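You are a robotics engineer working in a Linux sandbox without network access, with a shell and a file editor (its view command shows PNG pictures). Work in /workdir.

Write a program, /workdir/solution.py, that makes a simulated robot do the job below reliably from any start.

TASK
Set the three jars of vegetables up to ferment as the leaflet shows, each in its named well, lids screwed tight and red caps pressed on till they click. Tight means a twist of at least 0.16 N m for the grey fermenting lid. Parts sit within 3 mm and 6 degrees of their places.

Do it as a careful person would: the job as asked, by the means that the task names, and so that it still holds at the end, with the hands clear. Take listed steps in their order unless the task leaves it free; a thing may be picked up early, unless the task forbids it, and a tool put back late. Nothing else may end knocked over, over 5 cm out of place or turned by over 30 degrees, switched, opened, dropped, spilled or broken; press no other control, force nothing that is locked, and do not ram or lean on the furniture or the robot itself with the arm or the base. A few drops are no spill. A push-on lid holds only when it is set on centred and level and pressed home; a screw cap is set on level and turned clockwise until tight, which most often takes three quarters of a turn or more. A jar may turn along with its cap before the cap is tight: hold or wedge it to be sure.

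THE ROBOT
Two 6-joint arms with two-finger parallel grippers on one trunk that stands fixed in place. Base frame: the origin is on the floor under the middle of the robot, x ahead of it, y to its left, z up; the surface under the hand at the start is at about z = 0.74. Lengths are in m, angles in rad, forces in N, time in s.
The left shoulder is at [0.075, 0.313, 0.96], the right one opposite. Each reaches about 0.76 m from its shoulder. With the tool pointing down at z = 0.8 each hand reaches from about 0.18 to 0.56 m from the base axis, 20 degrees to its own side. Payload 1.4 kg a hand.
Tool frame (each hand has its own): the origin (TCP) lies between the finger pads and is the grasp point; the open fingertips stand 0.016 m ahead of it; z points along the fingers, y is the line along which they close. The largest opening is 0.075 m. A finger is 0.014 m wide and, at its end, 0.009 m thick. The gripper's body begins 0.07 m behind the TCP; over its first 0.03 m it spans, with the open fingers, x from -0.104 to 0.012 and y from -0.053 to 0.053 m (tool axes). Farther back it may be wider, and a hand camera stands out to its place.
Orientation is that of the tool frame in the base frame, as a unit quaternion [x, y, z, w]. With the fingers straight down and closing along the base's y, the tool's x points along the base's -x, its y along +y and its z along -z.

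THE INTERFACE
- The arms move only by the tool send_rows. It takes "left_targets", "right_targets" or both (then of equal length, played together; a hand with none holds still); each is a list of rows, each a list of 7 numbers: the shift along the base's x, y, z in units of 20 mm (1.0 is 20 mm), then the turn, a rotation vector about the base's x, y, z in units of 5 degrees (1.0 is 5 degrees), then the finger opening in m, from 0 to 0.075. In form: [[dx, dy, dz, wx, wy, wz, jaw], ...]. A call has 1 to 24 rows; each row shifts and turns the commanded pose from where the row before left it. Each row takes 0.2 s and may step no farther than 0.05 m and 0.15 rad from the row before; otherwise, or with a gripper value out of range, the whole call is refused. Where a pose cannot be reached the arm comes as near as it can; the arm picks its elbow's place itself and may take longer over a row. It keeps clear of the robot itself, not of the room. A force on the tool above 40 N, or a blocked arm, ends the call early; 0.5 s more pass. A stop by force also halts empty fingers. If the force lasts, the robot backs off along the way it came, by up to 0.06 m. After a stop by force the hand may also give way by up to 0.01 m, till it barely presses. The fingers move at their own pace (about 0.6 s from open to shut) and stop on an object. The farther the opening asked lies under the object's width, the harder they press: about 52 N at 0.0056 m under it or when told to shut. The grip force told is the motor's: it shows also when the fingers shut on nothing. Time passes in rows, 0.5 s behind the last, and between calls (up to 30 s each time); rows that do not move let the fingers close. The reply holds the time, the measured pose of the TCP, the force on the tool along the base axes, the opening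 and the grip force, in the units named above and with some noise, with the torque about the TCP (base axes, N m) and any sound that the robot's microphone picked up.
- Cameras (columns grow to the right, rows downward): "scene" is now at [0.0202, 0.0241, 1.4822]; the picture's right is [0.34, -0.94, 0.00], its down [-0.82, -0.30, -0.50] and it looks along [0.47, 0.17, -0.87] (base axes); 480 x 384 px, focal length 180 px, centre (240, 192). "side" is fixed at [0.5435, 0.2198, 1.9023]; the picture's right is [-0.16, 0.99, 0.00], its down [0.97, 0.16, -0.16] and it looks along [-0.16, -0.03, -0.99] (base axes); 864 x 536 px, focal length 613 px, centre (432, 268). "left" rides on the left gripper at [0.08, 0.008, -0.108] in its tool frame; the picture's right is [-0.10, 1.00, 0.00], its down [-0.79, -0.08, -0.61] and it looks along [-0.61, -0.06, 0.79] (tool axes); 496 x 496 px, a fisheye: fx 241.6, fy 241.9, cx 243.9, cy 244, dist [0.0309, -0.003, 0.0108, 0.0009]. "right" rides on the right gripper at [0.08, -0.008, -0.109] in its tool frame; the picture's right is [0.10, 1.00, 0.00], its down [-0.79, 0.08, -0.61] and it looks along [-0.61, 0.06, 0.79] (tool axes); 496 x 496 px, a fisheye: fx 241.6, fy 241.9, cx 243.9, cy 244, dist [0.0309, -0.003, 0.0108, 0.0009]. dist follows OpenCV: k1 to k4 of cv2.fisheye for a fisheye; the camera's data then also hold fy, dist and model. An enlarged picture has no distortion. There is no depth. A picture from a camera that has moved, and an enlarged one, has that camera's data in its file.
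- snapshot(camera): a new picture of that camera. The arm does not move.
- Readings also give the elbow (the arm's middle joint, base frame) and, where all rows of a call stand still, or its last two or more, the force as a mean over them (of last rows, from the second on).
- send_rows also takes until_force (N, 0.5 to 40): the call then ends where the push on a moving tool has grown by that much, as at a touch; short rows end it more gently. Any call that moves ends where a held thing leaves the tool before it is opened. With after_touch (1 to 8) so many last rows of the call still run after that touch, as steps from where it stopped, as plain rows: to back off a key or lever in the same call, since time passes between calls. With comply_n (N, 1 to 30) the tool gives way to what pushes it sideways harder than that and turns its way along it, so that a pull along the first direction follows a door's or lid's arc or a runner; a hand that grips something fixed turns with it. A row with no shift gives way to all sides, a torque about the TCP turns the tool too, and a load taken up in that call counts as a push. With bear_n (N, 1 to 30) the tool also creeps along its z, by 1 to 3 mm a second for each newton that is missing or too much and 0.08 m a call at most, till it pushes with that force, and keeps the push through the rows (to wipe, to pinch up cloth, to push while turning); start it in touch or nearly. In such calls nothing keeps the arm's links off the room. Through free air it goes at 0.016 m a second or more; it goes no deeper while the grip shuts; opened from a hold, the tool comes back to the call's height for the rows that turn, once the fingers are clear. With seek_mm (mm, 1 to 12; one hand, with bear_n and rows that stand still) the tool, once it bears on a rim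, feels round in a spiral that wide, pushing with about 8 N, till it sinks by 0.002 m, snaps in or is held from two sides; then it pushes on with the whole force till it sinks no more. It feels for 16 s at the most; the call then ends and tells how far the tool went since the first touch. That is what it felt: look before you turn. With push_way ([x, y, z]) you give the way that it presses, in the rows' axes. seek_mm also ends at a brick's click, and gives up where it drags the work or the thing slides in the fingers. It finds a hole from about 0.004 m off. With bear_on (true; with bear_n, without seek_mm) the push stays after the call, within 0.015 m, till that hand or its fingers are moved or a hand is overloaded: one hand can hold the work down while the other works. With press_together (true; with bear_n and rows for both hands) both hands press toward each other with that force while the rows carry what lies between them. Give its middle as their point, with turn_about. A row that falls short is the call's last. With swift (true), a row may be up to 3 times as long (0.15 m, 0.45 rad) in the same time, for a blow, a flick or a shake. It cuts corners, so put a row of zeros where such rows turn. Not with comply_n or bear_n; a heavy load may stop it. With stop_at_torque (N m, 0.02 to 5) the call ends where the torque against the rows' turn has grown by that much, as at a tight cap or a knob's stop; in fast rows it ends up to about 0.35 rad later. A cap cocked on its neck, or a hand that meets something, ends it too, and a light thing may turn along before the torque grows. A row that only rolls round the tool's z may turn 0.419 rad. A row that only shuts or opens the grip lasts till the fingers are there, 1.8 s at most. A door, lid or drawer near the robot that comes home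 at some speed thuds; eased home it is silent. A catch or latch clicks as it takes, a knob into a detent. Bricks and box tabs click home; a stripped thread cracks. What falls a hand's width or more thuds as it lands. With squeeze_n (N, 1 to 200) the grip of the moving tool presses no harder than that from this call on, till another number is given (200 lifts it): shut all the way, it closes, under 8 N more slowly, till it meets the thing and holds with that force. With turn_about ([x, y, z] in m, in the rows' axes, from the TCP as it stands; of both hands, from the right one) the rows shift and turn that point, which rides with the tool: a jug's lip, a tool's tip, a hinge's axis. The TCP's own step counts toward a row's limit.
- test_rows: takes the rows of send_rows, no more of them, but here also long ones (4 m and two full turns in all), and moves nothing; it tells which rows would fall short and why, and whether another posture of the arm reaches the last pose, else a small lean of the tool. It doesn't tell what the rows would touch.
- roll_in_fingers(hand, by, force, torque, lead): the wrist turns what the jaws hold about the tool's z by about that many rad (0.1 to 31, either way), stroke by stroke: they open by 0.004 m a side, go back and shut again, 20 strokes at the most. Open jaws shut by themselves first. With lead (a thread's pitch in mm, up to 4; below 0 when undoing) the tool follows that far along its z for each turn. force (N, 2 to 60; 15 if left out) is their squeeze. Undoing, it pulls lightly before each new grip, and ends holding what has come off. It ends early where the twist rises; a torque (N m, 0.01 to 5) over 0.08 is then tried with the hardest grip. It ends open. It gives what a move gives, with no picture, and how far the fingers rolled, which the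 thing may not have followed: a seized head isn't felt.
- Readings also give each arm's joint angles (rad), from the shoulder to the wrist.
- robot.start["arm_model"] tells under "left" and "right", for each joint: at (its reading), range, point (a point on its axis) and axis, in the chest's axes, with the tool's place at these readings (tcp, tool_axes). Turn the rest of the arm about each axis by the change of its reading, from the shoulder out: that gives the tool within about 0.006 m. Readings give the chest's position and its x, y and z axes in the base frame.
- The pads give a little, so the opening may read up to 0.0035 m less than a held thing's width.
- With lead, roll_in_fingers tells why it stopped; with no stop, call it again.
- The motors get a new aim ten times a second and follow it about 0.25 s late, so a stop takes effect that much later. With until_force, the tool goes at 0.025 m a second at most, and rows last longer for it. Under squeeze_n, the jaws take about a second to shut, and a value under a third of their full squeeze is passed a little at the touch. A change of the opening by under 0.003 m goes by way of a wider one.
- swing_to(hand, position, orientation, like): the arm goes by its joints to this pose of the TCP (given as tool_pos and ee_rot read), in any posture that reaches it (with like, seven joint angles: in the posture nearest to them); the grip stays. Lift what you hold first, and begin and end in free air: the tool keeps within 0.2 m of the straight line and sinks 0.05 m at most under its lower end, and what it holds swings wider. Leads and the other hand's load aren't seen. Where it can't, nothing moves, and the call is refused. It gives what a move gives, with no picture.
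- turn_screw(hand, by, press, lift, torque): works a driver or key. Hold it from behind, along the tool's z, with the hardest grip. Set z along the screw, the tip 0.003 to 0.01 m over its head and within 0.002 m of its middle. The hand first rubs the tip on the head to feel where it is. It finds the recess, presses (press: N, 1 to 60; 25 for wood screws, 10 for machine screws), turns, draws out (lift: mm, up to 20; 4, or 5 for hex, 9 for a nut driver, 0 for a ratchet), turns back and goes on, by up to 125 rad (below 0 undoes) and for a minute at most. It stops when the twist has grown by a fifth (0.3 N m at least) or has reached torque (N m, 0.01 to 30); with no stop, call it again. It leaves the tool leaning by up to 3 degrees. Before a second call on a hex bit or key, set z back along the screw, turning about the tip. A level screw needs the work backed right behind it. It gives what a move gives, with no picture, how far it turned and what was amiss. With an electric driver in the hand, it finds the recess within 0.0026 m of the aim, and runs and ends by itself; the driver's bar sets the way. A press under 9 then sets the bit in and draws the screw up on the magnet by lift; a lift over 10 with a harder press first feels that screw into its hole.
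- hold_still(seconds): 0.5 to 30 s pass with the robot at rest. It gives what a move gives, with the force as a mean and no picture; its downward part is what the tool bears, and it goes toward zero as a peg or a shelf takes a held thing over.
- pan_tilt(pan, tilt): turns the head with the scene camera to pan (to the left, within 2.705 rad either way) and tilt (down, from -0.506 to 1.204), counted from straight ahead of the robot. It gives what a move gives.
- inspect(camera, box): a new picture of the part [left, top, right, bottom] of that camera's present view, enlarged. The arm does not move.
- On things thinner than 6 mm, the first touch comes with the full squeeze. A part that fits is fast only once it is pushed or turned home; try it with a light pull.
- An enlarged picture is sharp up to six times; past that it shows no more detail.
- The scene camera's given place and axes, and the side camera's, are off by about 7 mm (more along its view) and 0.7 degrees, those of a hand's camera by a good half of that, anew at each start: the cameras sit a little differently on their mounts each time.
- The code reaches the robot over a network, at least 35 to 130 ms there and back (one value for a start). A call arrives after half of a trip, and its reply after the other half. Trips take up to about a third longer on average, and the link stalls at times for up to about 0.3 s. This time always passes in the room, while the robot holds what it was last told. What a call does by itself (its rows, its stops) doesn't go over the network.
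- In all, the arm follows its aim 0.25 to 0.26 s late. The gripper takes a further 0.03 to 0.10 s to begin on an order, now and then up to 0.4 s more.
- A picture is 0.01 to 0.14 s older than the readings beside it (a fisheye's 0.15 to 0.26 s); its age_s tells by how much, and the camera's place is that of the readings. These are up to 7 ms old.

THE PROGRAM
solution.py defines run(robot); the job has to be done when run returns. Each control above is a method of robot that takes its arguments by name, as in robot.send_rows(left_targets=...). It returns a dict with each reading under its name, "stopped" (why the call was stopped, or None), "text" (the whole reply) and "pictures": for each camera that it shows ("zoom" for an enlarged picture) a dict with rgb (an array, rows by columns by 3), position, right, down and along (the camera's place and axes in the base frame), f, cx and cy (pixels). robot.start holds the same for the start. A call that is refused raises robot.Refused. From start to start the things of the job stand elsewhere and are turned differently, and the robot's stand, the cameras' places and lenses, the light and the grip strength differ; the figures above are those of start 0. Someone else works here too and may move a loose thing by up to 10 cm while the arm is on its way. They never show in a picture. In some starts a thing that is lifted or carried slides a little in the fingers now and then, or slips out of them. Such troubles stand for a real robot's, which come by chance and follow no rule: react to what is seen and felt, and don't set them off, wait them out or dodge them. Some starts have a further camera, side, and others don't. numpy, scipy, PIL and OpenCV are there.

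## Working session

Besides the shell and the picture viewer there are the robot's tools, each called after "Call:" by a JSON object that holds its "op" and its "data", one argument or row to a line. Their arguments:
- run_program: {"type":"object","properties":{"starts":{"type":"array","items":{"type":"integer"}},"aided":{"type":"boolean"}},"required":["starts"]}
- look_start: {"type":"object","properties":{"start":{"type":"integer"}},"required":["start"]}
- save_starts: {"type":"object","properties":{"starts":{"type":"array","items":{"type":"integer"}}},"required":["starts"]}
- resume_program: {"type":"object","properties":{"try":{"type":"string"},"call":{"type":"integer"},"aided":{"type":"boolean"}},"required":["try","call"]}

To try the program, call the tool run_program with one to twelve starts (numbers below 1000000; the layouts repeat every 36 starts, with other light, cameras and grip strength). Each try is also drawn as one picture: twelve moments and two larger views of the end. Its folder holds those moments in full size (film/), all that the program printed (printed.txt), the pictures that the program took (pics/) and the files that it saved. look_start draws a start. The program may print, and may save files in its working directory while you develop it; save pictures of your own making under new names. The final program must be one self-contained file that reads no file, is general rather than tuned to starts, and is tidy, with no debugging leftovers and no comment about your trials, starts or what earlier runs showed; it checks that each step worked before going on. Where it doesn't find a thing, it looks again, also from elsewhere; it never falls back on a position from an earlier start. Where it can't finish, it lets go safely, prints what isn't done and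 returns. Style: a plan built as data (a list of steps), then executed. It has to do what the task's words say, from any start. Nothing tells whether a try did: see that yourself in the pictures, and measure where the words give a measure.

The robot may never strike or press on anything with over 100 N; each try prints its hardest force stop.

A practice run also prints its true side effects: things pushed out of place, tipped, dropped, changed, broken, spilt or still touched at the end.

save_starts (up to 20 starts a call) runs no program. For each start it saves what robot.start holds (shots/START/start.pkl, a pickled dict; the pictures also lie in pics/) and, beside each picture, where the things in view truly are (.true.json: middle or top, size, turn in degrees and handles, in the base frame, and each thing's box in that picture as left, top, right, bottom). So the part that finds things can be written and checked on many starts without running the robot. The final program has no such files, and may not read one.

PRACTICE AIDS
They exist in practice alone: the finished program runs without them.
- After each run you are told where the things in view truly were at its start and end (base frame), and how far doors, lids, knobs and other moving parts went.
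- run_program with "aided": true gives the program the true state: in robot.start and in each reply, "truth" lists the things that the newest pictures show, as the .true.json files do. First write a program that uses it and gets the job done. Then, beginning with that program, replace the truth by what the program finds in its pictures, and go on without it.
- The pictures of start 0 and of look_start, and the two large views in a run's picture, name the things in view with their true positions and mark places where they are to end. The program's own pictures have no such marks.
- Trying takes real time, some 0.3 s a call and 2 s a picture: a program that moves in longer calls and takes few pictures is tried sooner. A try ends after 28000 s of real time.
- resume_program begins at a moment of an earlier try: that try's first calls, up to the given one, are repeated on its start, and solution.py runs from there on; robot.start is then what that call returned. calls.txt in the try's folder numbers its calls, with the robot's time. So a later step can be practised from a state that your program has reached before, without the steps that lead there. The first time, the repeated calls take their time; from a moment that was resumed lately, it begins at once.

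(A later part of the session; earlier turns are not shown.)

```bash
cd /workdir/dev && cat src/60_planner.py
```

```text
# ---------------------------------------------------------------------------- planning

# Balls (x, y, z, radius) in mm that fill out a finger, and the rest of the hand with its camera.
FINGER_BALLS = ((3, 3.5, 12.5, 3.5), (-3, 3.5, 12.5, 3.5), (2.5, 4, 3, 4), (-6, 4, 3, 4), (-14, 4, 3, 4), (2, 4.5, -9, 4.5),
                (-11, 4.5, -9, 4.5), (-24, 4.5, -9, 4.5), (0, 7, -22, 7), (-19, 7, -22, 7), (-39, 6, -22, 6), (-3, 10, -36, 10),
                (-25, 10, -36, 10), (-47, 9, -36, 9), (-68, 7, -36, 7), (-7, 15, -52, 15), (-35, 15, -52, 15),
                (-64, 14, -54, 14), (-93, 12, -56, 12))
HAND_BALLS = (*((x, y, -74, 18) for x in (-88, -60, -32, -5) for y in (-38, -13, 13, 38)), (-44, 0, -110, 31), (-44, 0, -140, 31),
              (-44, 0, -175, 36), (5, 0, -122, 14), (30, 0, -122, 12), (55, 0, -122, 12), (83, 0, -123, 18))


def hand_balls(opening):
    """Centres and radii of the balls that fill out a hand, in its tool frame."""
    fingers, rest = np.array(FINGER_BALLS), np.array(HAND_BALLS) * MM
    centres = np.r_[on_finger(fingers[:, :3], opening, 1), on_finger(fingers[:, :3], opening, -1), rest[:, :3]]
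    return centres, np.r_[np.tile(fingers[:, 3] * MM, 2), rest[:, 3]]


def room_from_robot(side, points):
    """Distance from points to the shelf that carries the arms and to the foot of this arm."""
    x, y, z = np.moveaxis(points, -1, 0)
    shelf = np.stack([x - 0.172, abs(y) - 0.44, abs(z - 0.849) - 0.019], -1)
    foot = np.stack([np.hypot(x - ARM_FOOT[side][0], y - ARM_FOOT[side][1]) - 0.068, abs(z - 0.96) - 0.1], -1)
    return np.minimum(*(norm(over.clip(0), axis=-1) + over.max(-1).clip(None, 0) for over in (shelf, foot)))


@dataclass(frozen=True)
class Part:
    """How one kind of part is held and where it goes; heights are in the frame of what it goes onto."""
    kind: str
    onto: str
    width: float          # between the fingers
    grasp: float          # height of the grasp point on the part
    mouth: float          # where its foot first meets what it goes onto
    release: float        # where its foot is when it is pressed or let go
    seat: float           # where its foot ends up
    leeway: float         # how freely the hand may lean while it fits the part
    press: float          # force that seats it; none if it is let go just over its place
    wider: float          # how far the fingers open to let it go
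    play: tuple           # how closely it then sits: across and up in mm, tilt in degrees
    slack: float = 0.02   # how much wider than the part the fingers come in
    short: float = 0.0    # how far the grasp point stays short of the part's axis
    low: bool = False     # whether it is held by its foot, for the other hand to take it over
    drags: bool = False   # whether it is not held at all, but drawn along under the shut fingertips
    askew: tuple = (0,)   # degrees by which the pads may meet it aslant, turning it as they shut
    rolls: tuple = (0, 14, -14)                # degrees that the hand may come round a part that lies
    tilts: tuple = tuple(range(-60, 81, 5))    # degrees between the fingers and its axis

    @property
    def opening(self):
        return 0.0 if self.drags else min(self.width + self.slack, WIDE_OPEN)

    @property
    def hover(self):
        """How far over its grasp the open hand is clear of the part."""
        return np.clip(SHAPES[self.kind].height - self.grasp, 0.016, 0.031) + 0.024

    def held_at(self, heading, tilt, askew=0.0):
        """The tool's pose in the frame of the part that it holds."""
        axes = turn(np.multiply.outer(askew, [1, 0, 0])) @ pointing(0.0, tilt)
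        return spin(heading) @ pose([-self.short, 0, self.grasp], axes) @ pose(-GRASP_POINT)


PARTS = {part.kind: part for part in (
    Part("jar", "well", 0.0573, 0.074, 0.0177, 0.0, 0.0, 40 * DEG, 4.0, 0.015, (1.2, 0.3, 0.2)),
    Part("weight", "jar", 0.0137, 0.025, 0.105, 0.076, 0.072, 20 * DEG, 0.0, 0.005, (1.0, 1.0, 1.0)),
    Part("lid", "jar", 0.0594, 0.009, 0.105, 0.095, 0.092, 15 * DEG, 8.0, 0.015, (0.4, 1.0, 0.4)),
    Part("airlock", "lid", 0.0338, 0.054, 0.028, 0.015, 0.013, 18 * DEG, 15.0, 0.015, (0.5, 1.5, 1.0)),
    Part("float", "airlock", 0.021, 0.026, 0.068, 0.050, 0.025, 30 * DEG, 0.0, 0.008, (1.5, 1.0, 1.0)),
    Part("cap", "airlock", 0.0408, 0.0085, 0.068, 0.061, 0.059, 20 * DEG, 20.0, 0.015, (0.5, 1.5, 1.0)))}
# At the end of its reach, the arm takes a part high up and with the very tips, just to bring it nearer.
FAR_GRIPS = [replace(PARTS[kind], **{"short": 0.005, "tilts": tuple(np.arange(40, 81, 1.5)), **grip}) for kind, grip in (
    ("jar", {"grasp": 0.078}), ("weight", {}), ("lid", {"width": 0.022, "grasp": 0.024}), ("float", {}), ("cap", {}),
    ("airlock", {"grasp": 0.062}), ("airlock", {"grasp": 0.048, "short": 0.0, "askew": (36, -36, 45, -45)}))]
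# If the part lies, the arm takes it by the nearer end.
FOOT_FIRST, TOP_FIRST = tuple(range(110, 161, 3)), tuple(range(-70, -19, 3))
END_GRIPS = [replace(PARTS[kind], **{"slack": 0.05, "askew": (0, 15, -15, 30, -30), **grip}) for kind, grip in (
    ("airlock", {"tilts": FOOT_FIRST, "grasp": 0.007, "width": 0.008, "slack": 0.014, "rolls": tuple(range(-48, 49, 12))}),
    ("airlock", {"tilts": TOP_FIRST, "grasp": 0.058}),
    ("float", {"tilts": FOOT_FIRST, "grasp": 0.012}), ("float", {"tilts": TOP_FIRST, "grasp": 0.018}))]
# Beyond that, it presses on a low part this far short of its axis and this high, and draws it along.
DRAG_POINTS = {"weight": (0.013, 0.0113), "lid": (0.021, 0.0153), "float": (0.0, 0.03), "cap": (0.011, 0.012)}
DRAG_PRESS = 3.0
LOW_GRIPS = {kind: replace(PARTS[kind], low=True, slack=0.013, tilts=(*range(-175, -69, 7), *range(70, 176, 7)), **grip)
             for kind, grip in (("jar", {"grasp": 0.03}), ("weight", {"width": 0.041, "grasp": 0.005}), ("lid", {"grasp": 0.007}),
                                ("airlock", {"grasp": 0.028}), ("float", {"grasp": 0.007}), ("cap", {"grasp": 0.0035}))}
HAND = Shape(0.0, bodies=((45, -30, 17), (112, -215, -30)))
STANDOFF = 0.09        # from where a hand reaches for what the other one holds
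THREAD_PITCH, TURN_STEP = 0.003, 0.09
TIGHT_TWIST = 0.3      # as read, with the wrist's own friction in it
WEDGING_PRESS = 30.0   # keeps a jar from turning with its lid
BEST_TILT = 14 * DEG


def tilt_and_heading(tool):
    """What pointing() would need to give these tool axes."""
    return np.arctan2(-tool[2, 0], -tool[2, 2]), np.arctan2(-tool[0, 1], tool[1, 1])


def is_far(thing):
    return min(norm((thing.middle - foot)[:2]) for foot in ARM_FOOT.values()) > 0.67


@dataclass
class Move:
    """One carrying of a part: by which arm, held how, and to which pose on the table, if not home."""
    cost: float
    arm: Arm
    thing: Thing
    part: Part
    grasp: np.ndarray
    place: np.ndarray = None


class Planner:
    """Chooses grasps and ways that reach and keep clear of all that is known."""

    FAR = 0.06

    def __init__(self, sight):
        self.sight, self.grudges = sight, []

    def obstacles(self, *but):
        return [(thing.shape, frame) for thing, frame in self.sight.placed()
                if thing not in but and thing.kind != "well" and not thing.in_hand()]

    def obstacles_later(self, thing):
        """What will stand in the way when it is a thing's turn."""
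        kinds = list(PARTS)[:list(PARTS).index(thing.kind) + 1]
        obstacles = self.obstacles(thing, *(other for kind in kinds[:-1] for other in self.sight.all(kind)))
        for well in self.sight.all("well"):
            frames = {"well": well.frame}
            for kind in kinds:
                frames[kind] = raised(frames[PARTS[kind].onto], PARTS[kind].seat)
                obstacles.append((SHAPES[kind], frames[kind]))
        return obstacles

    def gaps(self, arm, joints, opening, obstacles, load=None, press=0.0):
        """The least room round hand, arm and load at each of these joints; the robot must be clear of the command, too."""
        links, tool = arm.links_at(joints)
        balls, sizes = hand_balls(opening)
        load = np.zeros((0, 3)) if load is None else load
        centres = np.r_[balls, load]
        commands = [joints, joints + arm.straining(joints, press)] if press else [joints]
        from_robot = room_from_robot(arm.side, carry(chain(arm.side, np.array(commands))[2], centres)).min(0) - 0.005
        motor = links[:, 4] + 0.06 * chain(arm.side, joints)[1][:, 4]
        forearm = np.linspace(links[:, 3], links[:, 2], 7, axis=1)
        centres = np.concatenate([carry(tool, centres), motor[:, None], forearm], 1)
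        radii = np.r_[sizes, np.zeros(len(load)), np.full(8, 0.037)]
        at_tips = np.r_[balls[:, 2] > 0, np.zeros(len(load) + 8)]
        far_edge = self.sight.table[np.argsort(self.sight.table[:, 0])[2:]]
        wall = np.interp(centres[..., 1], *far_edge[np.argsort(far_edge[:, 1])].T[::-1]) + 0.01 - centres[..., 0]
        over = centres[..., 2] - TABLE_Z - radii
        room = np.minimum(over + 0.008 * at_tips * (over > 0), wall - radii).clip(None, self.FAR)
        room[:, :-8] = np.minimum(room[:, :-8], from_robot - radii[:-8])
        for shape, frame in obstacles:
            hull = carry(frame, hull_of(shape))
            low, high = hull.min(0) - self.FAR, hull.max(0) + self.FAR
            near = (centres[..., 2] < high[2]) & (abs(centres[..., 0] - (low[0] + high[0]) / 2) < (high[0] - low[0]) / 2) \
                & (abs(centres[..., 1] - (low[1] + high[1]) / 2) < (high[1] - low[1]) / 2)
            distance = shape_distance(shape, carry(inverse(frame), centres[near])) - radii[np.nonzero(near)[1]]
            room[near] = np.minimum(room[near], distance)
        return room.min(1)

    def costs(self, arm, tools, heights, opening, obstacles, fold=0.0, press=0.0):
        """What it costs to have the tool at these poses and these heights over them; inf where it can't.

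        An arm whose elbow folds by less than fold is unsteady.
        """
        joints = arm.joints_for(raised(tools[..., None, :, :], heights))
        room = joint_room(joints).min(-1)
        cost = 6 * (0.15 - room).clip(0) + 0.12 * abs(joints[..., 0, 4:]).sum(-1)
        cost += 10 * (fold + FOREARM_BEND - joints[..., 0, 2]).clip(0) ** 2
        if press:
            cost += 6 * (0.03 - joint_room(joints[..., 0, :] + arm.straining(joints[..., 0, :], press))).clip(0)
        for side, tool in self.grudges:
            apart = norm((tools - tool)[..., :3, :] * [[1.3, 1.3, 1.3, 30], [1.3, 1.3, 1.3, 30], [1.3, 1.3, 1.3, 0]], axis=(-2, -1))
            cost += 2.0 * np.exp(-apart ** 2) * (side == arm.side)
        cost[room < 0] = np.inf
        able = np.isfinite(cost)
        if able.any():
            gap = self.gaps(arm, joints[able].reshape(-1, 6), opening, obstacles, press=press).reshape(-1, len(heights)).min(1)
            cost[able] += np.where(gap > 1.5 * MM, 1.5 * (1 - gap / 0.012).clip(0) ** 2, np.inf)
        return cost

    @staticmethod
    def headings(arm, frame, rolls=(0,)):
        """Headings round a part, in its frame, from which the fingers close about level."""
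        if abs(frame[2, 2]) < 0.94:
            return np.arctan2(frame[2, 1], frame[2, 0]) + np.radians(grid([0, 180], rolls).sum(1))
        away = frame[:3, :3].T @ (frame[:3, 3] - ARM_FOOT[arm.side]) * frame[2, 2]
        return np.arctan2(away[1], away[0]) + np.radians([0, 7, -7, *range(15, 136, 15), *range(-15, -136, -15)])

    def grasps(self, arm, thing, frame, part=None, tilts=None, obstacles=None):
        """For each tilt, the cost and the grasp that are best to take a thing from this pose or leave it there."""
        part = part or PARTS[thing.kind]
        tilts, askew = (np.radians(part.tilts), np.radians(part.askew)) if tilts is None else (tilts, np.zeros(1))
        heading, askew = grid(self.headings(arm, frame, part.rolls), askew).T
        grasps, heights = part.held_at(heading, tilts[:, None], askew), np.linspace(0, part.hover, 3)
        obstacles = (obstacles or self.obstacles(thing)) + [(thing.shape, frame)] * (part in END_GRIPS)
        cost = self.costs(arm, frame @ grasps, heights, part.opening, obstacles, 0.65)
        cost += 2 * abs((frame @ grasps)[..., 2, 1]) + 4 * askew ** 2
        best = np.arange(len(tilts)), cost.argmin(1)
        leans = np.arcsin(np.clip(-(frame @ grasps[best])[:, 2, 0], -1, 1))
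        return cost[best] + ((leans - BEST_TILT) / (70 * DEG)) ** 2, grasps[best]

    def fittings(self, arm, thing, base, tilts=None):
        """For each tilt, the cost and the grasp that are best to fit a part onto its base."""
        part = PARTS[thing.kind]
        tilts = np.radians(part.tilts) if tilts is None else tilts
        grasps = part.held_at(self.headings(arm, base.frame)[None], tilts[:, None])
        low = max(part.release, part.mouth - part.grasp + 0.014)
        heights = np.array([low, (low + part.mouth) / 2 + 0.012, part.mouth + 0.025])
        opening = min(part.width + 0.012, WIDE_OPEN)
        cost = self.costs(arm, base.frame @ grasps, heights, opening, self.obstacles(thing), 1.0, part.press)
        best = np.arange(len(tilts)), cost.argmin(1)
        return cost[best] + ((tilts - BEST_TILT) / part.leeway) ** 2, grasps[best]

    def ease(self, arm, joints, lid):
        """How far a hand on a lid is from a joint's end, a stretched elbow or a neighbour; it is steady above zero."""
        room = np.minimum(joint_room(joints), joint_room(joints + arm.straining(joints, WEDGING_PRESS)) + 0.03)
        gaps = self.gaps(arm, joints, WIDE_OPEN, self.obstacles(lid), press=WEDGING_PRESS)
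        return np.min([3 * (room - 0.08), joints[:, 2] - FOREARM_BEND - 0.65, 100 * (gaps - 0.003)], 0)

    def stroke(self, arm, lid):
        """The grasp from which the hand can turn a lid the farthest clockwise, and the least ease on that way."""
        away = lid.frame[:3, 3] - ARM_FOOT[arm.side]
        headings = np.arctan2(away[1], away[0]) - span(100 * DEG, 10 * DEG)
        tilts = np.radians([8, 14, 20, 26, 32, 38, 44])
        grasps = PARTS["lid"].held_at(headings[None], tilts[:, None])
        ease = self.ease(arm, arm.joints_for(pose(lid.frame[:3, 3]) @ grasps).reshape(-1, 6), lid).reshape(len(tilts), -1)
        level = min(max(ease[:, first:first + 7].min(1).max() for first in range(len(headings) - 6)), 0.0)
        if level < -0.35:
            raise Trouble("there is no room to turn the lid")
        widths = np.stack([(ease[:, first:] >= level).cumprod(1).sum(1) for first in range(len(headings))], 1)
        merit = widths * (1 - abs(tilts[:, None] - BEST_TILT))
        return grasps.reshape(-1, 4, 4)[merit.argmax()], level

    def free_spots(self, thing, taker, giver, obstacles, tilt=0.0):
        """Free spots of the table, those first that the taker and the giver, leaning so, reach most easily."""
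        spots = self.sight.table_points(0.015, 0.05)
        away = [(spots - ARM_FOOT[arm.side]) * [1, 1, 0] for arm in (taker, giver)]
        before = spots - 0.15 * unit(away[1]) + (0.08 * np.cos(tilt) - 0.03) * UP
        room, camera_room = np.min([shape_distance(shape, carry(inverse(frame), np.r_[spots + 0.01 * UP, before]))
                                    for shape, frame in obstacles], 0).reshape(2, -1)
        room -= thing.shape.bodies[-1][0] * MM
        cost = 25 * (0.07 - room).clip(0) + 6 * (abs(norm(away[0], axis=1) - 0.41) - 0.07).clip(0)
        cost += 3 * (abs(norm(away[1], axis=1) - 0.4 - 0.15 * tilt) - 0.08).clip(0)
        cost += 60 * (0.035 - camera_room).clip(0) * (tilt > 0.7)
        cost += 10 * (0.28 - spots[:, 0]).clip(0) + 0.5 * norm(spots - thing.middle, axis=1)
        chosen = []
        for index in np.argsort(cost):
            if room[index] > 0.022 and len(chosen) < 8 and all(norm(spots[index] - spot) > 0.05 for spot in chosen):
                chosen.append(spots[index])
        return chosen

    def relays(self, giver, thing, part, picks, taker, onward=0.0, later=()):
        """Moves that take a thing, with these costs and grasps, to spots where the taker can get it."""
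        easiest = picks[1][picks[0].argmin()]
        if any(part.askew):
            yield Move(picks[0].min() + 4, giver, thing, part, easiest)
            return
        tilt = tilt_and_heading(easiest)[0]
        for spot in self.free_spots(thing, taker, giver, self.obstacles(thing) + list(later), tilt):
            again = (self.grasps(taker, thing, pose(spot), obstacles=later)[0] + onward).min()
            there = picks[0] + self.grasps(giver, thing, pose(spot), part)[0]
            yield Move(there.min() + again, giver, thing, part, picks[1][there.argmin()], pose(spot))

    @staticmethod
    def takeovers(holding, part):
        """Grasps that take a part from a hand that holds it so, and what their closeness to that hand costs."""
        usual = PARTS[part.kind]
        grasps = usual.held_at(*grid(np.arange(0, 360, 30) * DEG, np.array([0, 15, 30]) * DEG).T)
        (held, radii), (coming, _) = hand_balls(part.opening), hand_balls(usual.opening)
        coming = carry(raised(grasps[:, None], np.array([0, 0.012, 0.03])), coming)
        gaps = (norm(coming[..., None, :] - carry(holding, held), axis=-1) - radii - radii[:, None]).min((1, 2, 3))
        return np.where(gaps > 2 * MM, 3 * (1 - gaps / 0.012).clip(0) ** 2, np.inf), grasps

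    def meeting(self, giver, taker):
        """A pose in the air for the part that the giver holds, and the grasp with which the taker gets it there."""
        holding, obstacles = inverse(giver.held.frame) @ giver.frame, self.obstacles()
        closeness, grasps = self.takeovers(holding, giver.part)
        toward = np.sign(ARM_FOOT[taker.side][1]) * np.radians([60, 90, 120, 150])
        heading, tilt, twirl = grid(toward, np.radians([30, 60, 90, 120]), np.arange(0, 360, 30) * DEG).T
        axes = spin(heading) @ pose(axes=turn(tilt[:, None] * [0, 1, 0])) @ spin(twirl)
        frames = (pose(grid([0.3, 0.38], [-0.1, 0, 0.1], [0.94, 1.0, 1.07]))[:, None] @ axes).reshape(-1, 4, 4)
        giving = joint_room(giver.joints_for(frames @ holding))
        frames, giving = frames[giving > 0.1], giving[giving > 0.1]
        ways = raised(grasps[:, None], np.array([0, STANDOFF]))
        room = np.minimum(joint_room(taker.joints_for(frames[:, None, None] @ ways)).min(-1), giving[:, None])
        which, way = np.unravel_index(np.argsort(closeness - 3 * room, axis=None)[:400], room.shape)
        cost = closeness[way] + self.costs(giver, frames[which] @ holding, np.array([-0.03, 0]), giver.part.opening, obstacles, 0.8)
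        cost += self.costs(taker, frames[which, None] @ ways[way], np.array([-0.03, 0]), WIDE_OPEN, obstacles, 0.8).mean(1)
        if not np.isfinite(cost).any():
            raise Trouble(f"the hands cannot meet round the {giver.held.kind}")
        return frames[which[cost.argmin()]], grasps[way[cost.argmin()]]

    def rescue(self, arm, thing):
        """The move that takes a fallen part up by its foot, for the other hand to take it over."""
        part = LOW_GRIPS[thing.kind]
        cost, grasps = self.grasps(arm, thing, thing.frame, part)
        cost += [self.takeovers(grasp, part)[0].min() if np.isfinite(able) else 0 for able, grasp in zip(cost, grasps)]
        return Move(cost.min() + 3, arm, thing, part, grasps[cost.argmin()])

    def drag(self, arm, thing):
        """The move that draws a part nearer under the shut fingertips of a hand on its side; one that lies, lengthwise."""
        frame, obstacles = thing.frame, self.obstacles(thing)
        outward = spin(np.arctan2(*(thing.middle - ARM_FOOT[arm.side])[1::-1]))
        if lean(frame) < 1:
            short, height = DRAG_POINTS[thing.kind]
            touch = pose(frame[:3, 3]) @ outward @ pose([-short, 0, height + 0.008])
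            angles = np.arange(-50, 51, 25) * DEG
        else:
            radius, bottom, top = np.array(thing.shape.bodies[-1]) * MM
            touch = pose(carry(frame, (bottom + top) / 2 * UP) + (radius + 0.008) * UP) @ outward
            along = (inverse(outward) @ frame)[:2, 2]
            angles = [np.arctan2(*(along * np.sign(along[0]))[::-1])]
        heading, tilt, roll = grid(np.arange(-32, 33, 8), np.arange(46, 79, 2), [-90, -75, -60, -45, 45, 60, 75, 90]).T * DEG
        tools = touch @ pose(axes=pointing(heading, tilt)) @ spin(roll) @ pose(-GRASP_POINT)
        cost = self.costs(arm, tools, np.array([-0.006, 0.02, 0.04]), 0.0, obstacles, 0.8)
        tools, cost = tools[np.argsort(cost)[:60]], np.sort(cost)[:60]
        length, angle = grid([0.03, 0.05, 0.07], angles).T
        ways = carry(outward, -length[:, None] * np.c_[np.cos(angle), np.sin(angle), 0 * angle])
        stages = np.linspace(ways / 5, ways, 5, axis=1)
        swept = carry(frame, hull_of(thing.shape)) + stages[:, :, None]
        room = np.min([shape_distance(shape, carry(inverse(at), swept)).min(2) for shape, at in obstacles], 0)
        ends = np.where(room.min(1) > 0.004, 40 * (0.035 - room[:, -1]).clip(0) + abs(angle), np.inf)
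        ends += 30 * (norm((thing.middle + ways - ARM_FOOT[arm.side])[:, :2], axis=1) - 0.63).clip(0)
        on_the_way = self.costs(arm, pose(stages)[:, :, None] @ tools, np.array([-0.006, 0.04]), 0.0, obstacles)
        cost = cost + ends[:, None] + on_the_way.max(1)
        way, tool = np.unravel_index(cost.argmin(), cost.shape)
        part = replace(PARTS[thing.kind], grasp=thing.shape.height, drags=True)
        return Move(cost.min() + 4, arm, thing, part, inverse(frame) @ tools[tool], pose(ways[way]) @ frame)

    def drags(self, things):
        """The moves that draw those of these things nearer which are far from both arms."""
        return [self.drag(arm, thing) for thing in things for arm in self.sight.arms.values()
                if is_far(thing) and (thing.kind in DRAG_POINTS if lean(thing.frame) < 1 else thing.kind in ("airlock", "float"))
                and lean(thing.frame) < 1.75]

    def picks(self, thing, obstacles=None):
        """For each arm and each grip that may suit a thing: the costs and the grasps to take it."""
        found, part = {}, PARTS[thing.kind]
        for arm in self.sight.arms.values() if lean(thing.frame) < 1.75 else ():
            found[arm, thing, part] = self.grasps(arm, thing, thing.frame, part, None, obstacles)
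            for grip in FAR_GRIPS if lean(thing.frame) < 1 else END_GRIPS:
                if grip.kind == thing.kind and found[arm, thing, part][0].min() > 2.0:
                    cost, grasps = self.grasps(arm, thing, thing.frame, grip, None, obstacles)
                    found[arm, thing, grip] = cost + 0.7, grasps
        return found

    def clearings(self, thing):
        """The moves that take away a loose part which keeps the hands from a thing."""
        loose = [other for other in self.sight.things if other.is_loose()]
        for (arm, _, grip), (cost, grasps) in self.picks(thing, self.obstacles(*loose)).items():
            tool = thing.frame @ grasps[[cost.argmin()]]
            for other in loose if np.isfinite(cost.min()) else ():
                if other is not thing and np.isinf(self.costs(arm, tool, np.zeros(1), grip.opening, [(other.shape, other.frame)])):
                    for way, pick in self.picks(other).items():
                        yield from self.relays(*way, pick, self.sight.arms["left"], cost.min() + 4)

    def best_move(self, things, base):
        """The easiest next move toward having one of these like things on the base."""
        arms, part = list(self.sight.arms.values()), PARTS[things[0].kind]
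        fits = {arm: self.fittings(arm, things[0], base) for arm in arms}
        taker = min(arms, key=lambda arm: fits[arm][0].min())
        if things[0].parent is base:
            cost, grasps = fits[taker]
            return Move(cost.min(), taker, things[0], part, grasps[cost.argmin()])
        picks = {way: pick for thing in things for way, pick in self.picks(thing).items()}
        moves = [self.rescue(arm, thing) for thing in things for arm in arms if lean(thing.frame) > 1]
        for (arm, thing, grip), (cost, grasps) in picks.items():
            if grip is part:
                both = cost + fits[arm][0]
                moves.append(Move(both.min(), arm, thing, part, grasps[both.argmin()]))
        onward = fits[taker][0] + 1.0 + 0.6 * (part.kind == "airlock")
        for way, pick in sorted(picks.items(), key=lambda entry: entry[1][0].min()):
            if pick[0].min() + onward.min() < min(move.cost for move in moves):
                moves += self.relays(*way, pick, taker, onward)
        if min(move.cost for move in moves) > 5:
            moves += self.drags(things)
        if min(move.cost for move in moves) == np.inf:
            moves += [move for thing in things for move in self.clearings(thing)]
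        return min(moves, key=lambda move: move.cost)

    def way_out(self, thing):
        """A move that takes a thing from where it is far off or the growing stacks would hem it in, if it needs one."""
        arms, later = list(self.sight.arms.values()), self.obstacles_later(thing)
        places = pose(0.009 * np.array(ring(1, 0, 4))) @ thing.frame
        hemmed, place = max(((min(self.grasps(arm, thing, place, obstacles=later)[0].min() for arm in arms), place)
                             for place in places), key=lambda entry: entry[0])
        now = min(self.grasps(arm, thing, place)[0].min() for arm in arms)
        if hemmed < 1.6 or now + 0.8 >= hemmed and not is_far(thing):
            return None
        moves = [move for way, pick in self.picks(thing).items() if pick[0].min() < hemmed - 0.8
                 for move in self.relays(*way, pick, self.sight.arms["left"], later=later)]
        if min((move.cost for move in moves), default=np.inf) > 5:
            moves += self.drags([thing])
        return min((move for move in moves if move.cost < hemmed), key=lambda move: move.cost, default=None)

    def viewpoint(self, point, arms):
        """One of these arms and a pose of its tool from which the hand's camera looks down on a point of the table."""
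        best = np.inf, None, None
        for arm in arms:
            tilts = np.radians([15, 25, 5, 35, 45, -5, -15])
            tools = pose(point, pointing(self.headings(arm, pose(point))[None], tilts[:, None])) @ pose(-0.2 * UP)
            cost = self.costs(arm, tools, np.array([-0.02, 0.0]), WIDE_OPEN, self.obstacles(), 0.5) + abs(tilts[:, None] - BEST_TILT)
            best = min(best, (cost.min(), arm, tools.reshape(-1, 4, 4)[cost.argmin()]), key=lambda choice: choice[0])
        return best[1:]

    def route(self, arm, goal, tolerance=0.016):
        """Corners of a way to these joints that keeps clear, rising and drawing in as needed."""
        obstacles, opening, load = self.obstacles(), max(arm.opening, arm.jaw), None
        for other in self.sight.arms.values():
            if other is not arm and not other.parked:
                obstacles += [(HAND, other.frame)] + ([(other.held.shape, other.held.frame)] if other.held else [])
        if arm.held:
            load = carry(inverse(arm.frame) @ arm.held.frame, hull_of(arm.held.shape))
        ends = np.array([arm.joints, goal])
        end_gaps = self.gaps(arm, ends, opening, obstacles, load)
        end_tools = arm.links_at(ends)[1]
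        wanted = 0.022 + (0.0 if arm.side in self.sight.aimed else 0.03)

        def lack(start, end):
            joints = np.linspace(start, end, int(abs(end - start).max() / 0.035) + 3)
            tools = arm.links_at(joints)[1]
            gone = norm(tools[:, None, :3, 3] - end_tools[:, :3, 3], axis=2)
            need = np.minimum((end_gaps - 0.002 + 0.2 * gone).min(1), wanted)
            spill = 0.0
            if arm.held and arm.held.kind == "jar":
                seat = inverse(arm.frame) @ arm.held.frame
                spill = 0.1 * (lean(tools @ seat).max() - lean(end_tools @ seat).max() - 0.2)
            return max((need - self.gaps(arm, joints, opening, obstacles, load)).max(), spill, 0.0)

        def lifts(end, tool):
            inward = unit((ARM_FOOT[arm.side] - tool[:3, 3]) * [1, 1, 0])
            steps = grid([0.03, 0.06, 0.1, 0.14, 0.19], [0, 0.05, 0.1, 0.17]) @ np.array([UP, inward])
            joints = arm.joints_for(pose(steps) @ tool)
            able = joint_room(joints) > 0.02
            return [(0.0, 0.0, end)] + [(lack(end, lift), norm(step), lift) for lift, step in zip(joints[able], steps[able])]

        pairs = itertools.product(*(lifts(end, tool) for end, tool in zip(ends, end_tools)))
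        best = np.inf, None
        for up, down in sorted(pairs, key=lambda pair: 50 * max(pair[0][0], pair[1][0]) + pair[0][1] + pair[1][1]):
            if max(up[0], down[0]) < best[0]:
                best = min(best, (max(up[0], down[0], lack(up[2], down[2])), [up[2], down[2], goal]), key=lambda way: way[0])
            if best[0] < 0.001:
                break
        if best[0] > tolerance:
            raise Hindered(f"the {arm.side} arm finds no clear way")
        return best[1]
```

```bash
cd /workdir/dev && cat src/10_shapes.py && cat harness.py
```

```text
# ---------------------------------------------------------------------------- shapes

@dataclass
class Lathe:
    """A surface of revolution: (radius, height) in mm from the bottom up."""
    profile: tuple
    solid: bool = True
    rings: tuple = ()     # corners whose whole circle shows
    hidden: tuple = ()    # corners whose circle does not show
    faint: bool = False   # shows only in close pictures or from the side
    sunk: float = 0.0     # how far up it lies in the hollow of the part's foot


@dataclass
class Shape:
    height: float
    lathes: tuple = ()
    prism: tuple = ()     # length along y and the cross-section's corners (x, z), in mm
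    bodies: tuple = ()    # cylinders (radius, bottom, top) in mm that fill the thing out
    dye: tuple = ()       # points in mm that show its colour
    falls: tuple = ()     # degrees by which it may lean once it has fallen


def ring(radius, height, count=12):
    return tuple((radius * np.cos(a), radius * np.sin(a), height) for a in np.arange(count) * 2 * np.pi / count)


def block(length, width, height):
    return length, ((-width / 2, 0), (width / 2, 0), (width / 2, height), (-width / 2, height))


SHAPES = {
    "jar": Shape(0.105, (Lathe(((26.3, 2.8), (26.3, 70.6)), rings=(1,)), Lathe(((25.6, 103.9),), False, (0,)),
                         Lathe(((22.85, 103.9),), False, (0,)), Lathe(((29.1, 25), (29.1, 84)), False, (), (0, 1), True)),
                 bodies=((29, 0, 105),), dye=ring(17, 66), falls=(90,)),
    "weight": Shape(0.0293, (Lathe(((20.55, 0.3), (20.55, 8.7), (19.4, 11.3))),
                             Lathe(((6.85, 11.3), (6.85, 27.7), (4.9, 29.3)), hidden=(0,))),
                    bodies=((20.6, 0, 11), (7, 11, 29.3)), dye=ring(15, 6), falls=(127, 180)),
    "lid": Shape(0.0278, (Lathe(((29.7, 0), (29.7, 15.2))), Lathe(((11, 15.5), (11, 26.7), (10.1, 27.8))),
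                          Lathe(((6.2, 27.8),), False, (0,)), Lathe(((26, 0.6),), False, (0,), sunk=0.6)),
                 bodies=((30, 0, 15.5), (11, 15.5, 28)), dye=ring(25, 8), falls=(90, 148, 180)),
    "airlock": Shape(0.068, (Lathe(((17, 18.5), (17, 68)), False, (1,)), Lathe(((15.1, 68),), False, (0,)),
                             Lathe(((15.1, 18.9),), False, (0,)), Lathe(((3.95, 19.4), (3.95, 50.5), (2.6, 51.8))),
                             Lathe(((2.3, 0), (4, 5), (4, 15)), False, (), (1, 2), True)),
                     bodies=((4, 0, 18), (17, 18, 68)), falls=(90, 180)),
    "float": Shape(0.03, (Lathe(((10.4, 0), (10.4, 29), (9.3, 29.9))), Lathe(((6.75, 1.3),), False, (0,), sunk=1.3)),
                   bodies=((10.5, 0, 30),), dye=ring(6, 18), falls=(90, 180)),
    "cap": Shape(0.012, (Lathe(((20.4, 0), (20.4, 11.4), (19.3, 12))), Lathe(((17.4, 0.7),), False, (0,), sunk=0.7)),
                 bodies=((20.5, 0, 12),), dye=ring(14, 7), falls=(90, 180)),
    "well": Shape(0.0177, (Lathe(((30.4, 17.7),), False, (0,)),)),
    "stand": Shape(0.028, prism=block(300, 92, 27.7),
                   dye=tuple(itertools.product((-34, 34), (-138, -50, 50, 138), (27.7,)))),
    "rack": Shape(0.017, prism=block(200, 50, 17), dye=tuple(itertools.product((-15, 15), (-88, -30, 30, 88), (17,)))),
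    "leaflet": Shape(0.265, prism=(420, ((0, 0), (120, 0), (144, 265))),
                     dye=tuple((144 * up, y, 265 * up) for up in (0.05, 0.3, 0.58, 0.85) for y in (-195, -75, 75, 195))),
}
WELL_FLOOR, WELL_PITCH = 0.010, 0.1
VEGETABLES = ("kraut", "beet", "carrot")
# Colours against the table's: log red/green, log blue/green and log brightness.
COLOURS = {
    "kraut": (0.05, -0.6, 0.12), "beet": (0.68, 0.08, -0.9), "carrot": (0.66, -0.76, -0.25),
    "weight": (0.34, -0.3, -0.44), "lid": (0.07, -0.04, -0.62), "float": (0.28, -1.16, 0.15),
    "cap": (1.16, -0.2, -0.8), "stand": (0.43, -0.51, -0.12), "rack": (0.14, -0.2, 0.36), "leaflet": (0.15, -0.2, 0.25),
}


def lathe_outline(lathe, eye, step):
    """Points and tangents of a lathe's outline as seen from eye."""
    profile = np.array(lathe.profile, float) * MM
    facing, away = np.arctan2(eye[1], eye[0]), max(np.hypot(eye[0], eye[1]), 1e-6)
    rises = np.diff(profile, axis=0)
    grazing = np.arccos(np.clip((profile[:-1, 0] + rises[:, 0] * (eye[2] - profile[:-1, 1]) / rises[:, 1]) / away, -1, 1))
    seen = [np.pi * (eye[2] < profile[0, 1]), *grazing, np.pi * (eye[2] > profile[-1, 1])]
    for corner, (radius, height) in enumerate(profile):
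        low, high = sorted(seen[corner:corner + 2])
        low *= corner not in lathe.rings
        count = int((high - low) * radius / min(step, radius / 4) + 0.5) * (corner not in lathe.hidden)
        arc = low + (high - low) * (np.arange(count) + 0.5) / max(count, 1)
        arc = facing + np.r_[arc, -arc]
        yield np.c_[radius * np.cos(arc), radius * np.sin(arc), height + 0 * arc, -np.sin(arc), np.cos(arc), 0 * arc]
    for start, rise, angle in zip(profile, rises, grazing):
        count = int(norm(rise) / step) * (0 < angle < np.pi)
        line = start + rise * (np.arange(count)[:, None] + 0.5) / max(count, 1)
        for way in (facing - angle, facing + angle):
            plane = np.array([[np.cos(way), np.sin(way), 0], [0, 0, 1]])
            yield np.c_[line @ plane, np.tile(unit(rise) @ plane, (count, 1))]


def line_outline(start, end, step):
    count = max(int(norm(end - start) / step), 1)
    points = start + (end - start) * (np.arange(count)[:, None] + 0.5) / count
    return np.c_[points, np.tile(unit(end - start), (count, 1))]


def prism_faces(prism):
    """Outward normals and offsets of a prism's faces: the long ones, then the two ends."""
    section = np.insert(np.array(prism[1], float) * MM, 1, 0, axis=1)
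    normals = unit(np.cross([0, 1, 0], np.roll(section, -1, 0) - section))
    offsets = np.r_[(normals * section).sum(1), [prism[0] * MM / 2] * 2]
    return section, np.r_[normals, [[0, -1, 0], [0, 1, 0]]], offsets


def prism_outline(prism, eye, step):
    section, normals, offsets = prism_faces(prism)
    shows = normals @ eye > offsets
    ends = normals[-2:] * offsets[-1]
    for face, (corner, following) in enumerate(zip(section, np.roll(section, -1, 0))):
        if shows[face] or shows[(face - 1) % len(section)]:
            yield line_outline(corner + ends[0], corner + ends[1], step)
        for end, end_shows in zip(ends, shows[-2:]):
            if shows[face] or end_shows:
                yield line_outline(corner + end, following + end, step)


def behind_cylinder(points, eye, radius, bottom, top):
    ray = eye - points
    a = (ray[:, :2] ** 2).sum(1) + 1e-12
    b = (points[:, :2] * ray[:, :2]).sum(1)
    square = b * b - a * ((points[:, :2] ** 2).sum(1) - radius ** 2)
    root = np.sqrt(np.maximum(square, 0))
    cuts = (np.array([[bottom], [top]]) - points[:, 2]) / (ray[:, 2] + 1e-12)
    enter = np.maximum(np.maximum((-b - root) / a, cuts.min(0)), 0)
    return (square > 0) & (enter < np.minimum(np.minimum((root - b) / a, cuts.max(0)), 1))


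def behind_prism(points, eye, prism):
    _, normals, offsets = prism_faces(prism)
    rate = (eye - points) @ normals.T + 1e-12
    cuts = (offsets - points @ normals.T) / rate
    return np.where(rate < 0, cuts, 0).max(1).clip(0) < np.where(rate > 0, cuts, 1).min(1).clip(None, 1)


def outline(shape, eye, step):
    """Rows of point and tangent on all edges that a shape shows to eye, in its own frame."""
    if shape.prism:
        return np.concatenate(list(prism_outline(shape.prism, eye, 3 * step)))
    parts, plain = [], step < 1.8 * MM or eye[2] < 0.5 * norm(eye[:2])
    for lathe in (lathe for lathe in shape.lathes if plain or not lathe.faint):
        rows = np.concatenate(list(lathe_outline(lathe, eye, step)))
        for other in shape.lathes:
            if other.solid and other is not lathe:
                (radius, bottom), top = other.profile[0], other.profile[-1][1]
                rows = rows[~behind_cylinder(rows[:, :3] - lathe.sunk * MM * UP, eye, *np.array([radius - 0.3, bottom + 0.3, top - 0.3]) * MM)]
        parts.append(rows)
    return np.concatenate(parts)


def hidden_by(shape, points, eye):
    """Which points a shape hides from eye, all in its frame."""
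    points = points + 1.5 * MM * unit(eye - points)
    if shape.prism:
        return behind_prism(points, eye, shape.prism)
    hidden = np.zeros(len(points), bool)
    for lathe in shape.lathes:
        if lathe.solid:
            (radius, bottom), top = lathe.profile[0], lathe.profile[-1][1]
            hidden |= behind_cylinder(points, eye, (radius + 0.7) * MM, bottom * MM, (top + 0.7) * MM)
    return hidden


def hull_of(shape):
    """Corners of a hull round a shape."""
    if shape.prism:
        return np.array([(x, y, z) for x, z in shape.prism[1] for y in (-shape.prism[0] / 2, shape.prism[0] / 2)]) * MM
    return np.array([point for radius, *heights in shape.bodies for z in heights for point in ring(radius, z)]).reshape(-1, 3) * MM


def stances(shape, angles, count=32):
    """Poses of a part that rests over the origin, leaning by each of these degrees toward all sides."""
    found = []
    for angle in angles:
        tipped = pose(axes=turn([0, angle * DEG, 0])) @ pose(-shape.height / 2 * UP)
        resting = raised(tipped, -carry(tipped, hull_of(shape))[:, 2].min())
        found += list(spin(np.arange(count if angle % 180 else 1) * 2 * np.pi / count) @ resting)
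    return found


def shape_distance(shape, points):
    """Signed distance from points in a shape's frame to it."""
    if shape.prism:
        _, normals, offsets = prism_faces(shape.prism)
        over = points @ normals.T - offsets
        return np.where(over.max(-1) > 0, norm(over.clip(0), axis=-1), over.max(-1))
    radial, height = np.hypot(points[..., 0], points[..., 1]), points[..., 2]
    nearest = np.full(radial.shape, np.inf)
    for radius, bottom, top in np.array(shape.bodies).reshape(-1, 3) * MM:
        out, over = radial - radius, np.maximum(bottom - height, height - top)
        nearest = np.minimum(nearest, np.hypot(out.clip(0), over.clip(0)) + np.maximum(out, over).clip(None, 0))
    return nearest


# The gripper in its tool frame, in mm; a finger's y counts from its inner face.
FINGER_EDGES = (((6, 0, 16), (-6, 0, 16), (-30, 0.8, -10.4)), ((6, 3, 16), (6, 7.65, -10.6), (6, 12.8, -23)))
FINGER_HULL = ((7, -1, 17), (-7, -1, 17), (7, 4.5, 17), (-32, -1, -10), (-106, -1, -48), (8, -1, -60),
               (7, 11, -10), (8, 33, -42), (8, 33, -60))
PALM_HULL = tuple(itertools.product((-105, 14), (-62, 62), (-50, -125)))


def on_finger(corners, opening, way):
    return (np.array(corners) * MM + [0, opening / 2, 0]) * [1, way, 1]


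def finger_outline(opening):
    lines = [on_finger(edge, opening, way) for edge in FINGER_EDGES for way in (-1, 1)]
    return np.concatenate([line_outline(start, end, 0.7 * MM)[1:-1] for line in lines for start, end in zip(line, line[1:])])




# ======================= dev harness
import os,sys,time,traceback,pickle
np.set_printoptions(precision=4,suppress=True,linewidth=170)
LOG=sys.stdout;DATA=None;T0=time.time();WRITE_OV=True
def log(*a): LOG.write(' '.join(map(str,a))+'\n')
def f1(v,k=1e3): return '['+' '.join('%.1f'%(x*k) for x in np.ravel(v))+']'
def canvas(v,scale=1,gamma=1): return cv2.resize((255*(v.image[:,:,::-1]/255)**gamma).astype(np.uint8),None,fx=scale,fy=scale,interpolation=cv2.INTER_CUBIC)
def dots(im,px,scale=1,col=(0,255,0),r=.8):
    for x,y in (px+.5)*scale-.5:
        if abs(x)<5000 and abs(y)<5000: cv2.circle(im,(int(x*16),int(y*16)),int(16*r),col,-1,cv2.LINE_AA,4)
    return im
class Counter:
    def __init__(s,robot,n=0): s.robot=robot;s.start=robot.start;s.Refused=robot.Refused;s.n=n;s.truth={};s.last=None
    def __getattr__(s,n):
        if n.startswith('__'): raise AttributeError(n)
        def f(**k):
            r=getattr(s.robot,n)(**k);s.n+=1;s.last=r
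            if r.get('truth') and r.get('pictures'): s.truth=r['truth']
            if DATA:
                d=dict(r);d['pictures']={c:{a:b for a,b in p.items() if a!='rgb'} for c,p in r.get('pictures',{}).items()}
                pickle.dump((s.n,n,k,d),DATA);DATA.flush()
            for line in r.get('text','').split('\n'):
                if any(w in line.lower() for w in('sound','click','thud','crack','heard','stopped','short','reach','left the')): log('   TEXT',s.n,line[:300])
            return r
        return f
OWN={}
class Pick(pickle.Pickler):
    def persistent_id(s,o):
        if isinstance(o,Counter): return 'robot'
        if isinstance(o,type) and o.__module__==Counter.__module__ and o.__name__ in globals(): return 'cls '+o.__name__
    def reducer_override(s,o):
        if isinstance(o,View): return (object.__new__,(View,),{k:v for k,v in o.__dict__.items() if k in('focal','centre','fisheye','told','size')})
        if type(o).__module__==Counter.__module__ and isinstance(o,Exception): return (type(o),(str(o),))
        return NotImplemented
def dump(o,f): Pick(open(f,'wb')).dump(o)
def undump(f,robot):
    u=pickle.Unpickler(open(f,'rb'));u.persistent_load=lambda i:robot if i=='robot' else globals()[i[4:]];return u.load()
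def overlay(S,look,scale=1,only=None):
    im=canvas(look.view,scale,.8);m=cv2.resize(look.view.open,None,fx=scale,fy=scale)<128;im[m]=im[m]*.75;P=S.placed()
    for t,F in P:
        if (only and t not in only) or t.kind in('rack','leaflet') and only: continue
        r=S.visible_outline(look,t.shape,F,[e for e in P if e[0] is not t])[0]
        if len(r): dots(im,look.view.project(look.local(carry(F,r[::2,:3]))),scale,r=.6)
    return im
def wrap(cls,name):
    def deco(f):
        old=getattr(cls,name);setattr(cls,name,lambda s,*a,**k:f(old,s,*a,**k))
    return deco
NOTE=[]
@wrap(Sight,'absorb')
def _(old,s,look,seen,slopes,fit,*a):
    NOTE.append(fit);return old(s,look,seen,slopes,fit,*a)
def true_of(s,t):
    c=[x for x in (s.robot.truth or []) if x['name'].split()[-1]==t.kind and norm(np.array(x['centre'])-t.middle)<.03]
    return min(c,key=lambda x:norm(np.array(x['centre'])-t.middle)) if c else None
@wrap(Sight,'observe')
def _(old,s,look,things):
    out=[];m=s.measure
    def meas(look,t,placed):
        NOTE.clear();v=m(look,t,placed)
        if v is not None:
            e=f'{t.kind[:3]}:'+('MISS' if not v else '%.2f'%NOTE[-1].share)
            if v and (len(things)<5 or norm(NOTE[-1].twist[:3])>.003): e+=f1(t.frame[:3,:3]@NOTE[-1].twist[:3])
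            out.append(e)
        elif len(things)<5: out.append(f'{t.kind[:3]}:none')
        return v
    s.measure=meas
    try: v=old(s,look,things)
    finally: del s.measure
    tr=''
    if len(things)<5:
        for t in things:
            x=t.is_known() and true_of(s,t)
            if x: tr+=f" {t.kind[:3]}{'*' if t.in_hand() else ''}-true{f1(t.middle-x['centre'])} lean {lean(t.frame)/DEG:.1f}/{x['tilt']}"
    log(f'  look {s.robot.n}',' '.join(out),tr)
    if WRITE_OV: cv2.imwrite(f'ov/{s.robot.n:04d}.jpg',overlay(s,look,1,things if len(things)<5 else None))
    return v
@wrap(Sight,'lose')
def _(old,s,t):
    if t.known: log('  LOSE',t.kind,f1(t.middle))
    return old(s,t)
@wrap(Sight,'adopt')
def _(old,s,look,t):
    old(s,look,t);x=true_of(s,t);log('  FOUND',t.kind,f1(t.middle),'lean %.0f'%(lean(t.frame)/DEG),f1(t.frame[:3,2],1),'share %.2f'%NOTE[-1].share,x and f1(t.middle-x['centre']))
@wrap(Sight,'survey')
def _(old,s):
    old(s);log('  SURVEY missing',[t.kind for t in s.things if not t.known])
@wrap(Arm,'drive')
def _(old,s,path,free=True,press=0.):
    try: old(s,path,free,press)
    finally:
        T=chain(s.side,np.array([path[-1],s.joints]))[2];r=s.reply;h=''
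        if s.held and not free:
            x=tru_(s.robot,s.held);h=f' foot {s.held.frame[2,3]*1e3:.1f} true {x}'
            if s.held.kind=='lid': h+=' jar %s'%(tru_(s.robot,s.held,'jar',.08),)
        log(f"  drv {s.robot.n} {s.side[0]} n{len(path)} at{f1(s.frame[:3,3])} miss{f1((T[1]-T[0])[:3,3])} F{f1(r[s.side+'_wrist_force'],1)} Tz {s.felt()[1][2]:.2f} w {s.opening*1e3:.1f}",'' if free else f'p{np.max(press):.0f}',h)
def tru_(robot,thing,kind=None,d=.03):
    c=[x for x in (robot.last or {}).get('truth') or [] if x['name'].split()[-1]==(kind or thing.kind) and norm(np.array(x['centre'])-thing.middle)<d]
    c.sort(key=lambda x:norm(np.array(x['centre'])-thing.middle))
    return c and ' '.join('%.0f'%v for v in (*np.array(c[0]['centre'])*1e3,c[0]['yaw'],c[0]['tilt']))
@wrap(Arm,'grip')
def _(old,s,*a,**k):
    p=s.frame;r=old(s,*a,**k);log(f"  grip {s.robot.n} {a} -> {s.opening*1e3:.1f} f {s.reply[s.side+'_finger_force']} moved{f1((s.frame-p)[:3,3])}");return r
@wrap(Worker,'pick')
def _(old,s,m):
    z=m.grasp[:3,2];log(f'PICK {m.thing.kind} {m.arm.side} at{f1(m.thing.middle)} cost {m.cost:.2f} tilt {np.arccos(-z[2])/DEG:.0f} short {m.part.short} place {m.place is not None and (f1(m.place[:3,3]),f1(m.place[:3,2],1))}');return old(s,m)
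@wrap(Worker,'attempt')
def _(old,s,step):
    if DATA: dump((s,PLAN),f'ck_{s.robot.n:04d}.pkl')
    log(f"STEP {step} {'(recover)' if s.trouble else ''} try {step.tries} call {s.robot.n} cpu {time.process_time():.0f} wall {time.time()-T0:.0f}")
    return old(s,step)
for _n in('fit','recover','look_round','make_room'):
    @wrap(Worker,_n)
    def _(old,s,*a):
        try: return old(s,*a)
        except Exception as e:
            log('TROUBLE',repr(e),'at',[f'{f.name}:{f.lineno}' for f in traceback.extract_tb(e.__traceback__) if f.name not in('_','<lambda>')])
            if not isinstance(e,Trouble): log(traceback.format_exc())
            raise
def report(W):
    S=W.sight
    for v in VEGETABLES:
        o=[]
        for k in PARTS:
            t=W.sitting(k,v)
            if t:
                x,b=true_of(S,t),true_of(S,t.parent);r=inverse(t.parent.frame)@t.frame
                o.append(f"{k} est{f1(r[:3,3]-PARTS[k].seat*UP)}"+(f" true{f1(np.array(x['centre'])-b['centre'])} t{x['tilt']}" if x and b else ''))
        log('END',v,' | '.join(o))
def run(robot):
    global LOG,DATA,PLAN
    LOG=open('log.txt','w',buffering=1);DATA=open('replies.pkl','wb');os.makedirs('ov',exist_ok=True)
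    d=dict(robot.start);pickle.dump(d,open('start.pkl','wb'))
    import builtins;globals()['print']=lambda *a,**k:log('PRINT',*a)
    PLAN,worker=make_plan(),Worker(Counter(robot))
    PLAN=PLAN_FILTER(PLAN)
    try:
        HOOK(worker)
        while step:=worker.next_step(PLAN):
            worker.attempt(step)
            if time.time()-T0>WALL_LIMIT: log('WALL LIMIT');break
        worker.finish()
    except BaseException: log(traceback.format_exc());builtins.print('CRASH')
    dump((worker,PLAN),f'ck_{worker.robot.n:04d}.pkl');report(worker)
    undone=[str(step) for step in PLAN if step.kind and not worker.is_done(step)]
    log('UNDONE',undone,'calls',worker.robot.n,f'cpu {time.process_time():.0f} wall {time.time()-T0:.0f}');builtins.print('undone',len(undone))
PLAN_FILTER=lambda p:p
HOOK=lambda w:None
WALL_LIMIT=6000
@wrap(Worker,'hand_over')
def _(old,s,m):
    log('HANDOVER',m.thing.kind);r=old(s,m);log('HANDED');return r
@wrap(Planner,'meeting')
def _(old,s,a,b):
    fr,gr=old(s,a,b);log('  MEET',f1(fr[:3,3]),f1(fr[:3,2],1),'taker',f1(tilt_and_heading(gr),1/DEG),'giver',f1(tilt_and_heading(inverse(a.held.frame)@a.frame),1/DEG));return fr,gr
@wrap(Sight,'rests_otherwise')
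def _(old,s,side,t):
    o=[];m=s.fit_resting
    def fr(look,t,F,others):
        f=m(look,t,F,others);o.append((len(f.points)*(f.share-.25)*norm(look.local(F[:3,3]))/.2,lean(F)/DEG,f.share));return f
    s.fit_resting=fr
    try: r=old(s,side,t)
    finally: del s.fit_resting
    best={}
    for e in sorted(o[1:]): best[round(e[1])]=e
    x=true_of(s,t);log(f'  RESTS {s.robot.n}',t.kind,r,'now %.0f@%.0f/%.2f'%o[0],'|',' '.join('%.0f@%.0f/%.2f'%e for e in best.values()),'true tilt',x and x['tilt']);return r
@wrap(Worker,'drag')
def _(old,s,m):
    z=m.grasp[:3,2];log(f'DRAG {m.thing.kind} {m.arm.side} at{f1(m.thing.middle)} cost {m.cost:.2f} way {f1((m.place-m.thing.frame)[:3,3])}');r=old(s,m);log('DRAGGED to',f1(m.thing.middle));return r
```

```bash
cd /workdir/dev && cat ed.py && sed -i 's/"grasp": 0.007, "width": 0.008, "slack": 0.014/"grasp": 0.006, "width": 0.008, "slack": 0.014/' src/60_planner.py && grep -n '"width": 0.008' src/60_planner.py && python build.py dev && cp ../solution.py code036.py && cat sm.py
```

```text
import glob
def sub(f,a,b,n=1):
    f=glob.glob('/workdir/dev/src/'+f+'*')[0];s=open(f).read();assert s.count(a)>=1,('missing',f,a);assert n==0 or s.count(a)==n,('count',s.count(a),a);open(f,'w').write(s.replace(a,b))
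def cut(f,a,b,new):
    """replace from the start of a up to the start of b"""
    f=glob.glob('/workdir/dev/src/'+f+'*')[0];s=open(f).read();assert s.count(a)==1,('count',s.count(a),a);i=s.index(a);j=s.index(b,i+1) if b else len(s);open(f,'w').write(s[:i]+new+s[j:])
78:    ("airlock", {"tilts": FOOT_FIRST, "grasp": 0.006, "width": 0.008, "slack": 0.014, "rolls": tuple(range(-48, 49, 12))}),
2651 lines
import sys,glob,re
for d in sorted(glob.glob(f'/workdir/runs/{sys.argv[1]}_start*'),key=lambda d:int(d.split('start')[1])):
    print('==',d.split('/')[-1]);step=''
    for l in open(d+'/log.txt'):
        l=l.rstrip()
        if l.startswith('STEP'): step=re.sub(r' for the| cpu.*','',l[5:])
        elif l.startswith('TROUBLE'): print('  ',step,'|',l[8:200])
        elif l.startswith('  LOSE') or 'SURVEY' in l and '[]' not in l: print('     ',l.strip())
        elif 'TEXT' in l and 'snap' not in l: print('     ',l.strip()[:160])
        elif l.startswith('PICK') and 'spot None' not in l and '-r' in sys.argv: print('     relay',l[5:120])
        elif l.startswith('END'):
            o=[]
            for p in l[4:].split(' | '):
                m=re.search(r'(\w+) est\[(\S+) (\S+) (\S+)\](?: true\[(\S+) (\S+) (\S+)\] t(\d+))?',p)
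                if m:
                    e=(float(m[2])**2+float(m[3])**2)**.5;t=m[5] and (float(m[5])**2+float(m[6])**2)**.5
                    if e>2.0 or abs(float(m[4]))>1.5 or t and (t>2.3 or int(m[8])>2): o.append(m[0])
            if o: print('   END',l.split()[1],' | '.join(o))
        elif l.startswith(('UNDONE','Traceback','WALL')): print('  ',l[:200])
```

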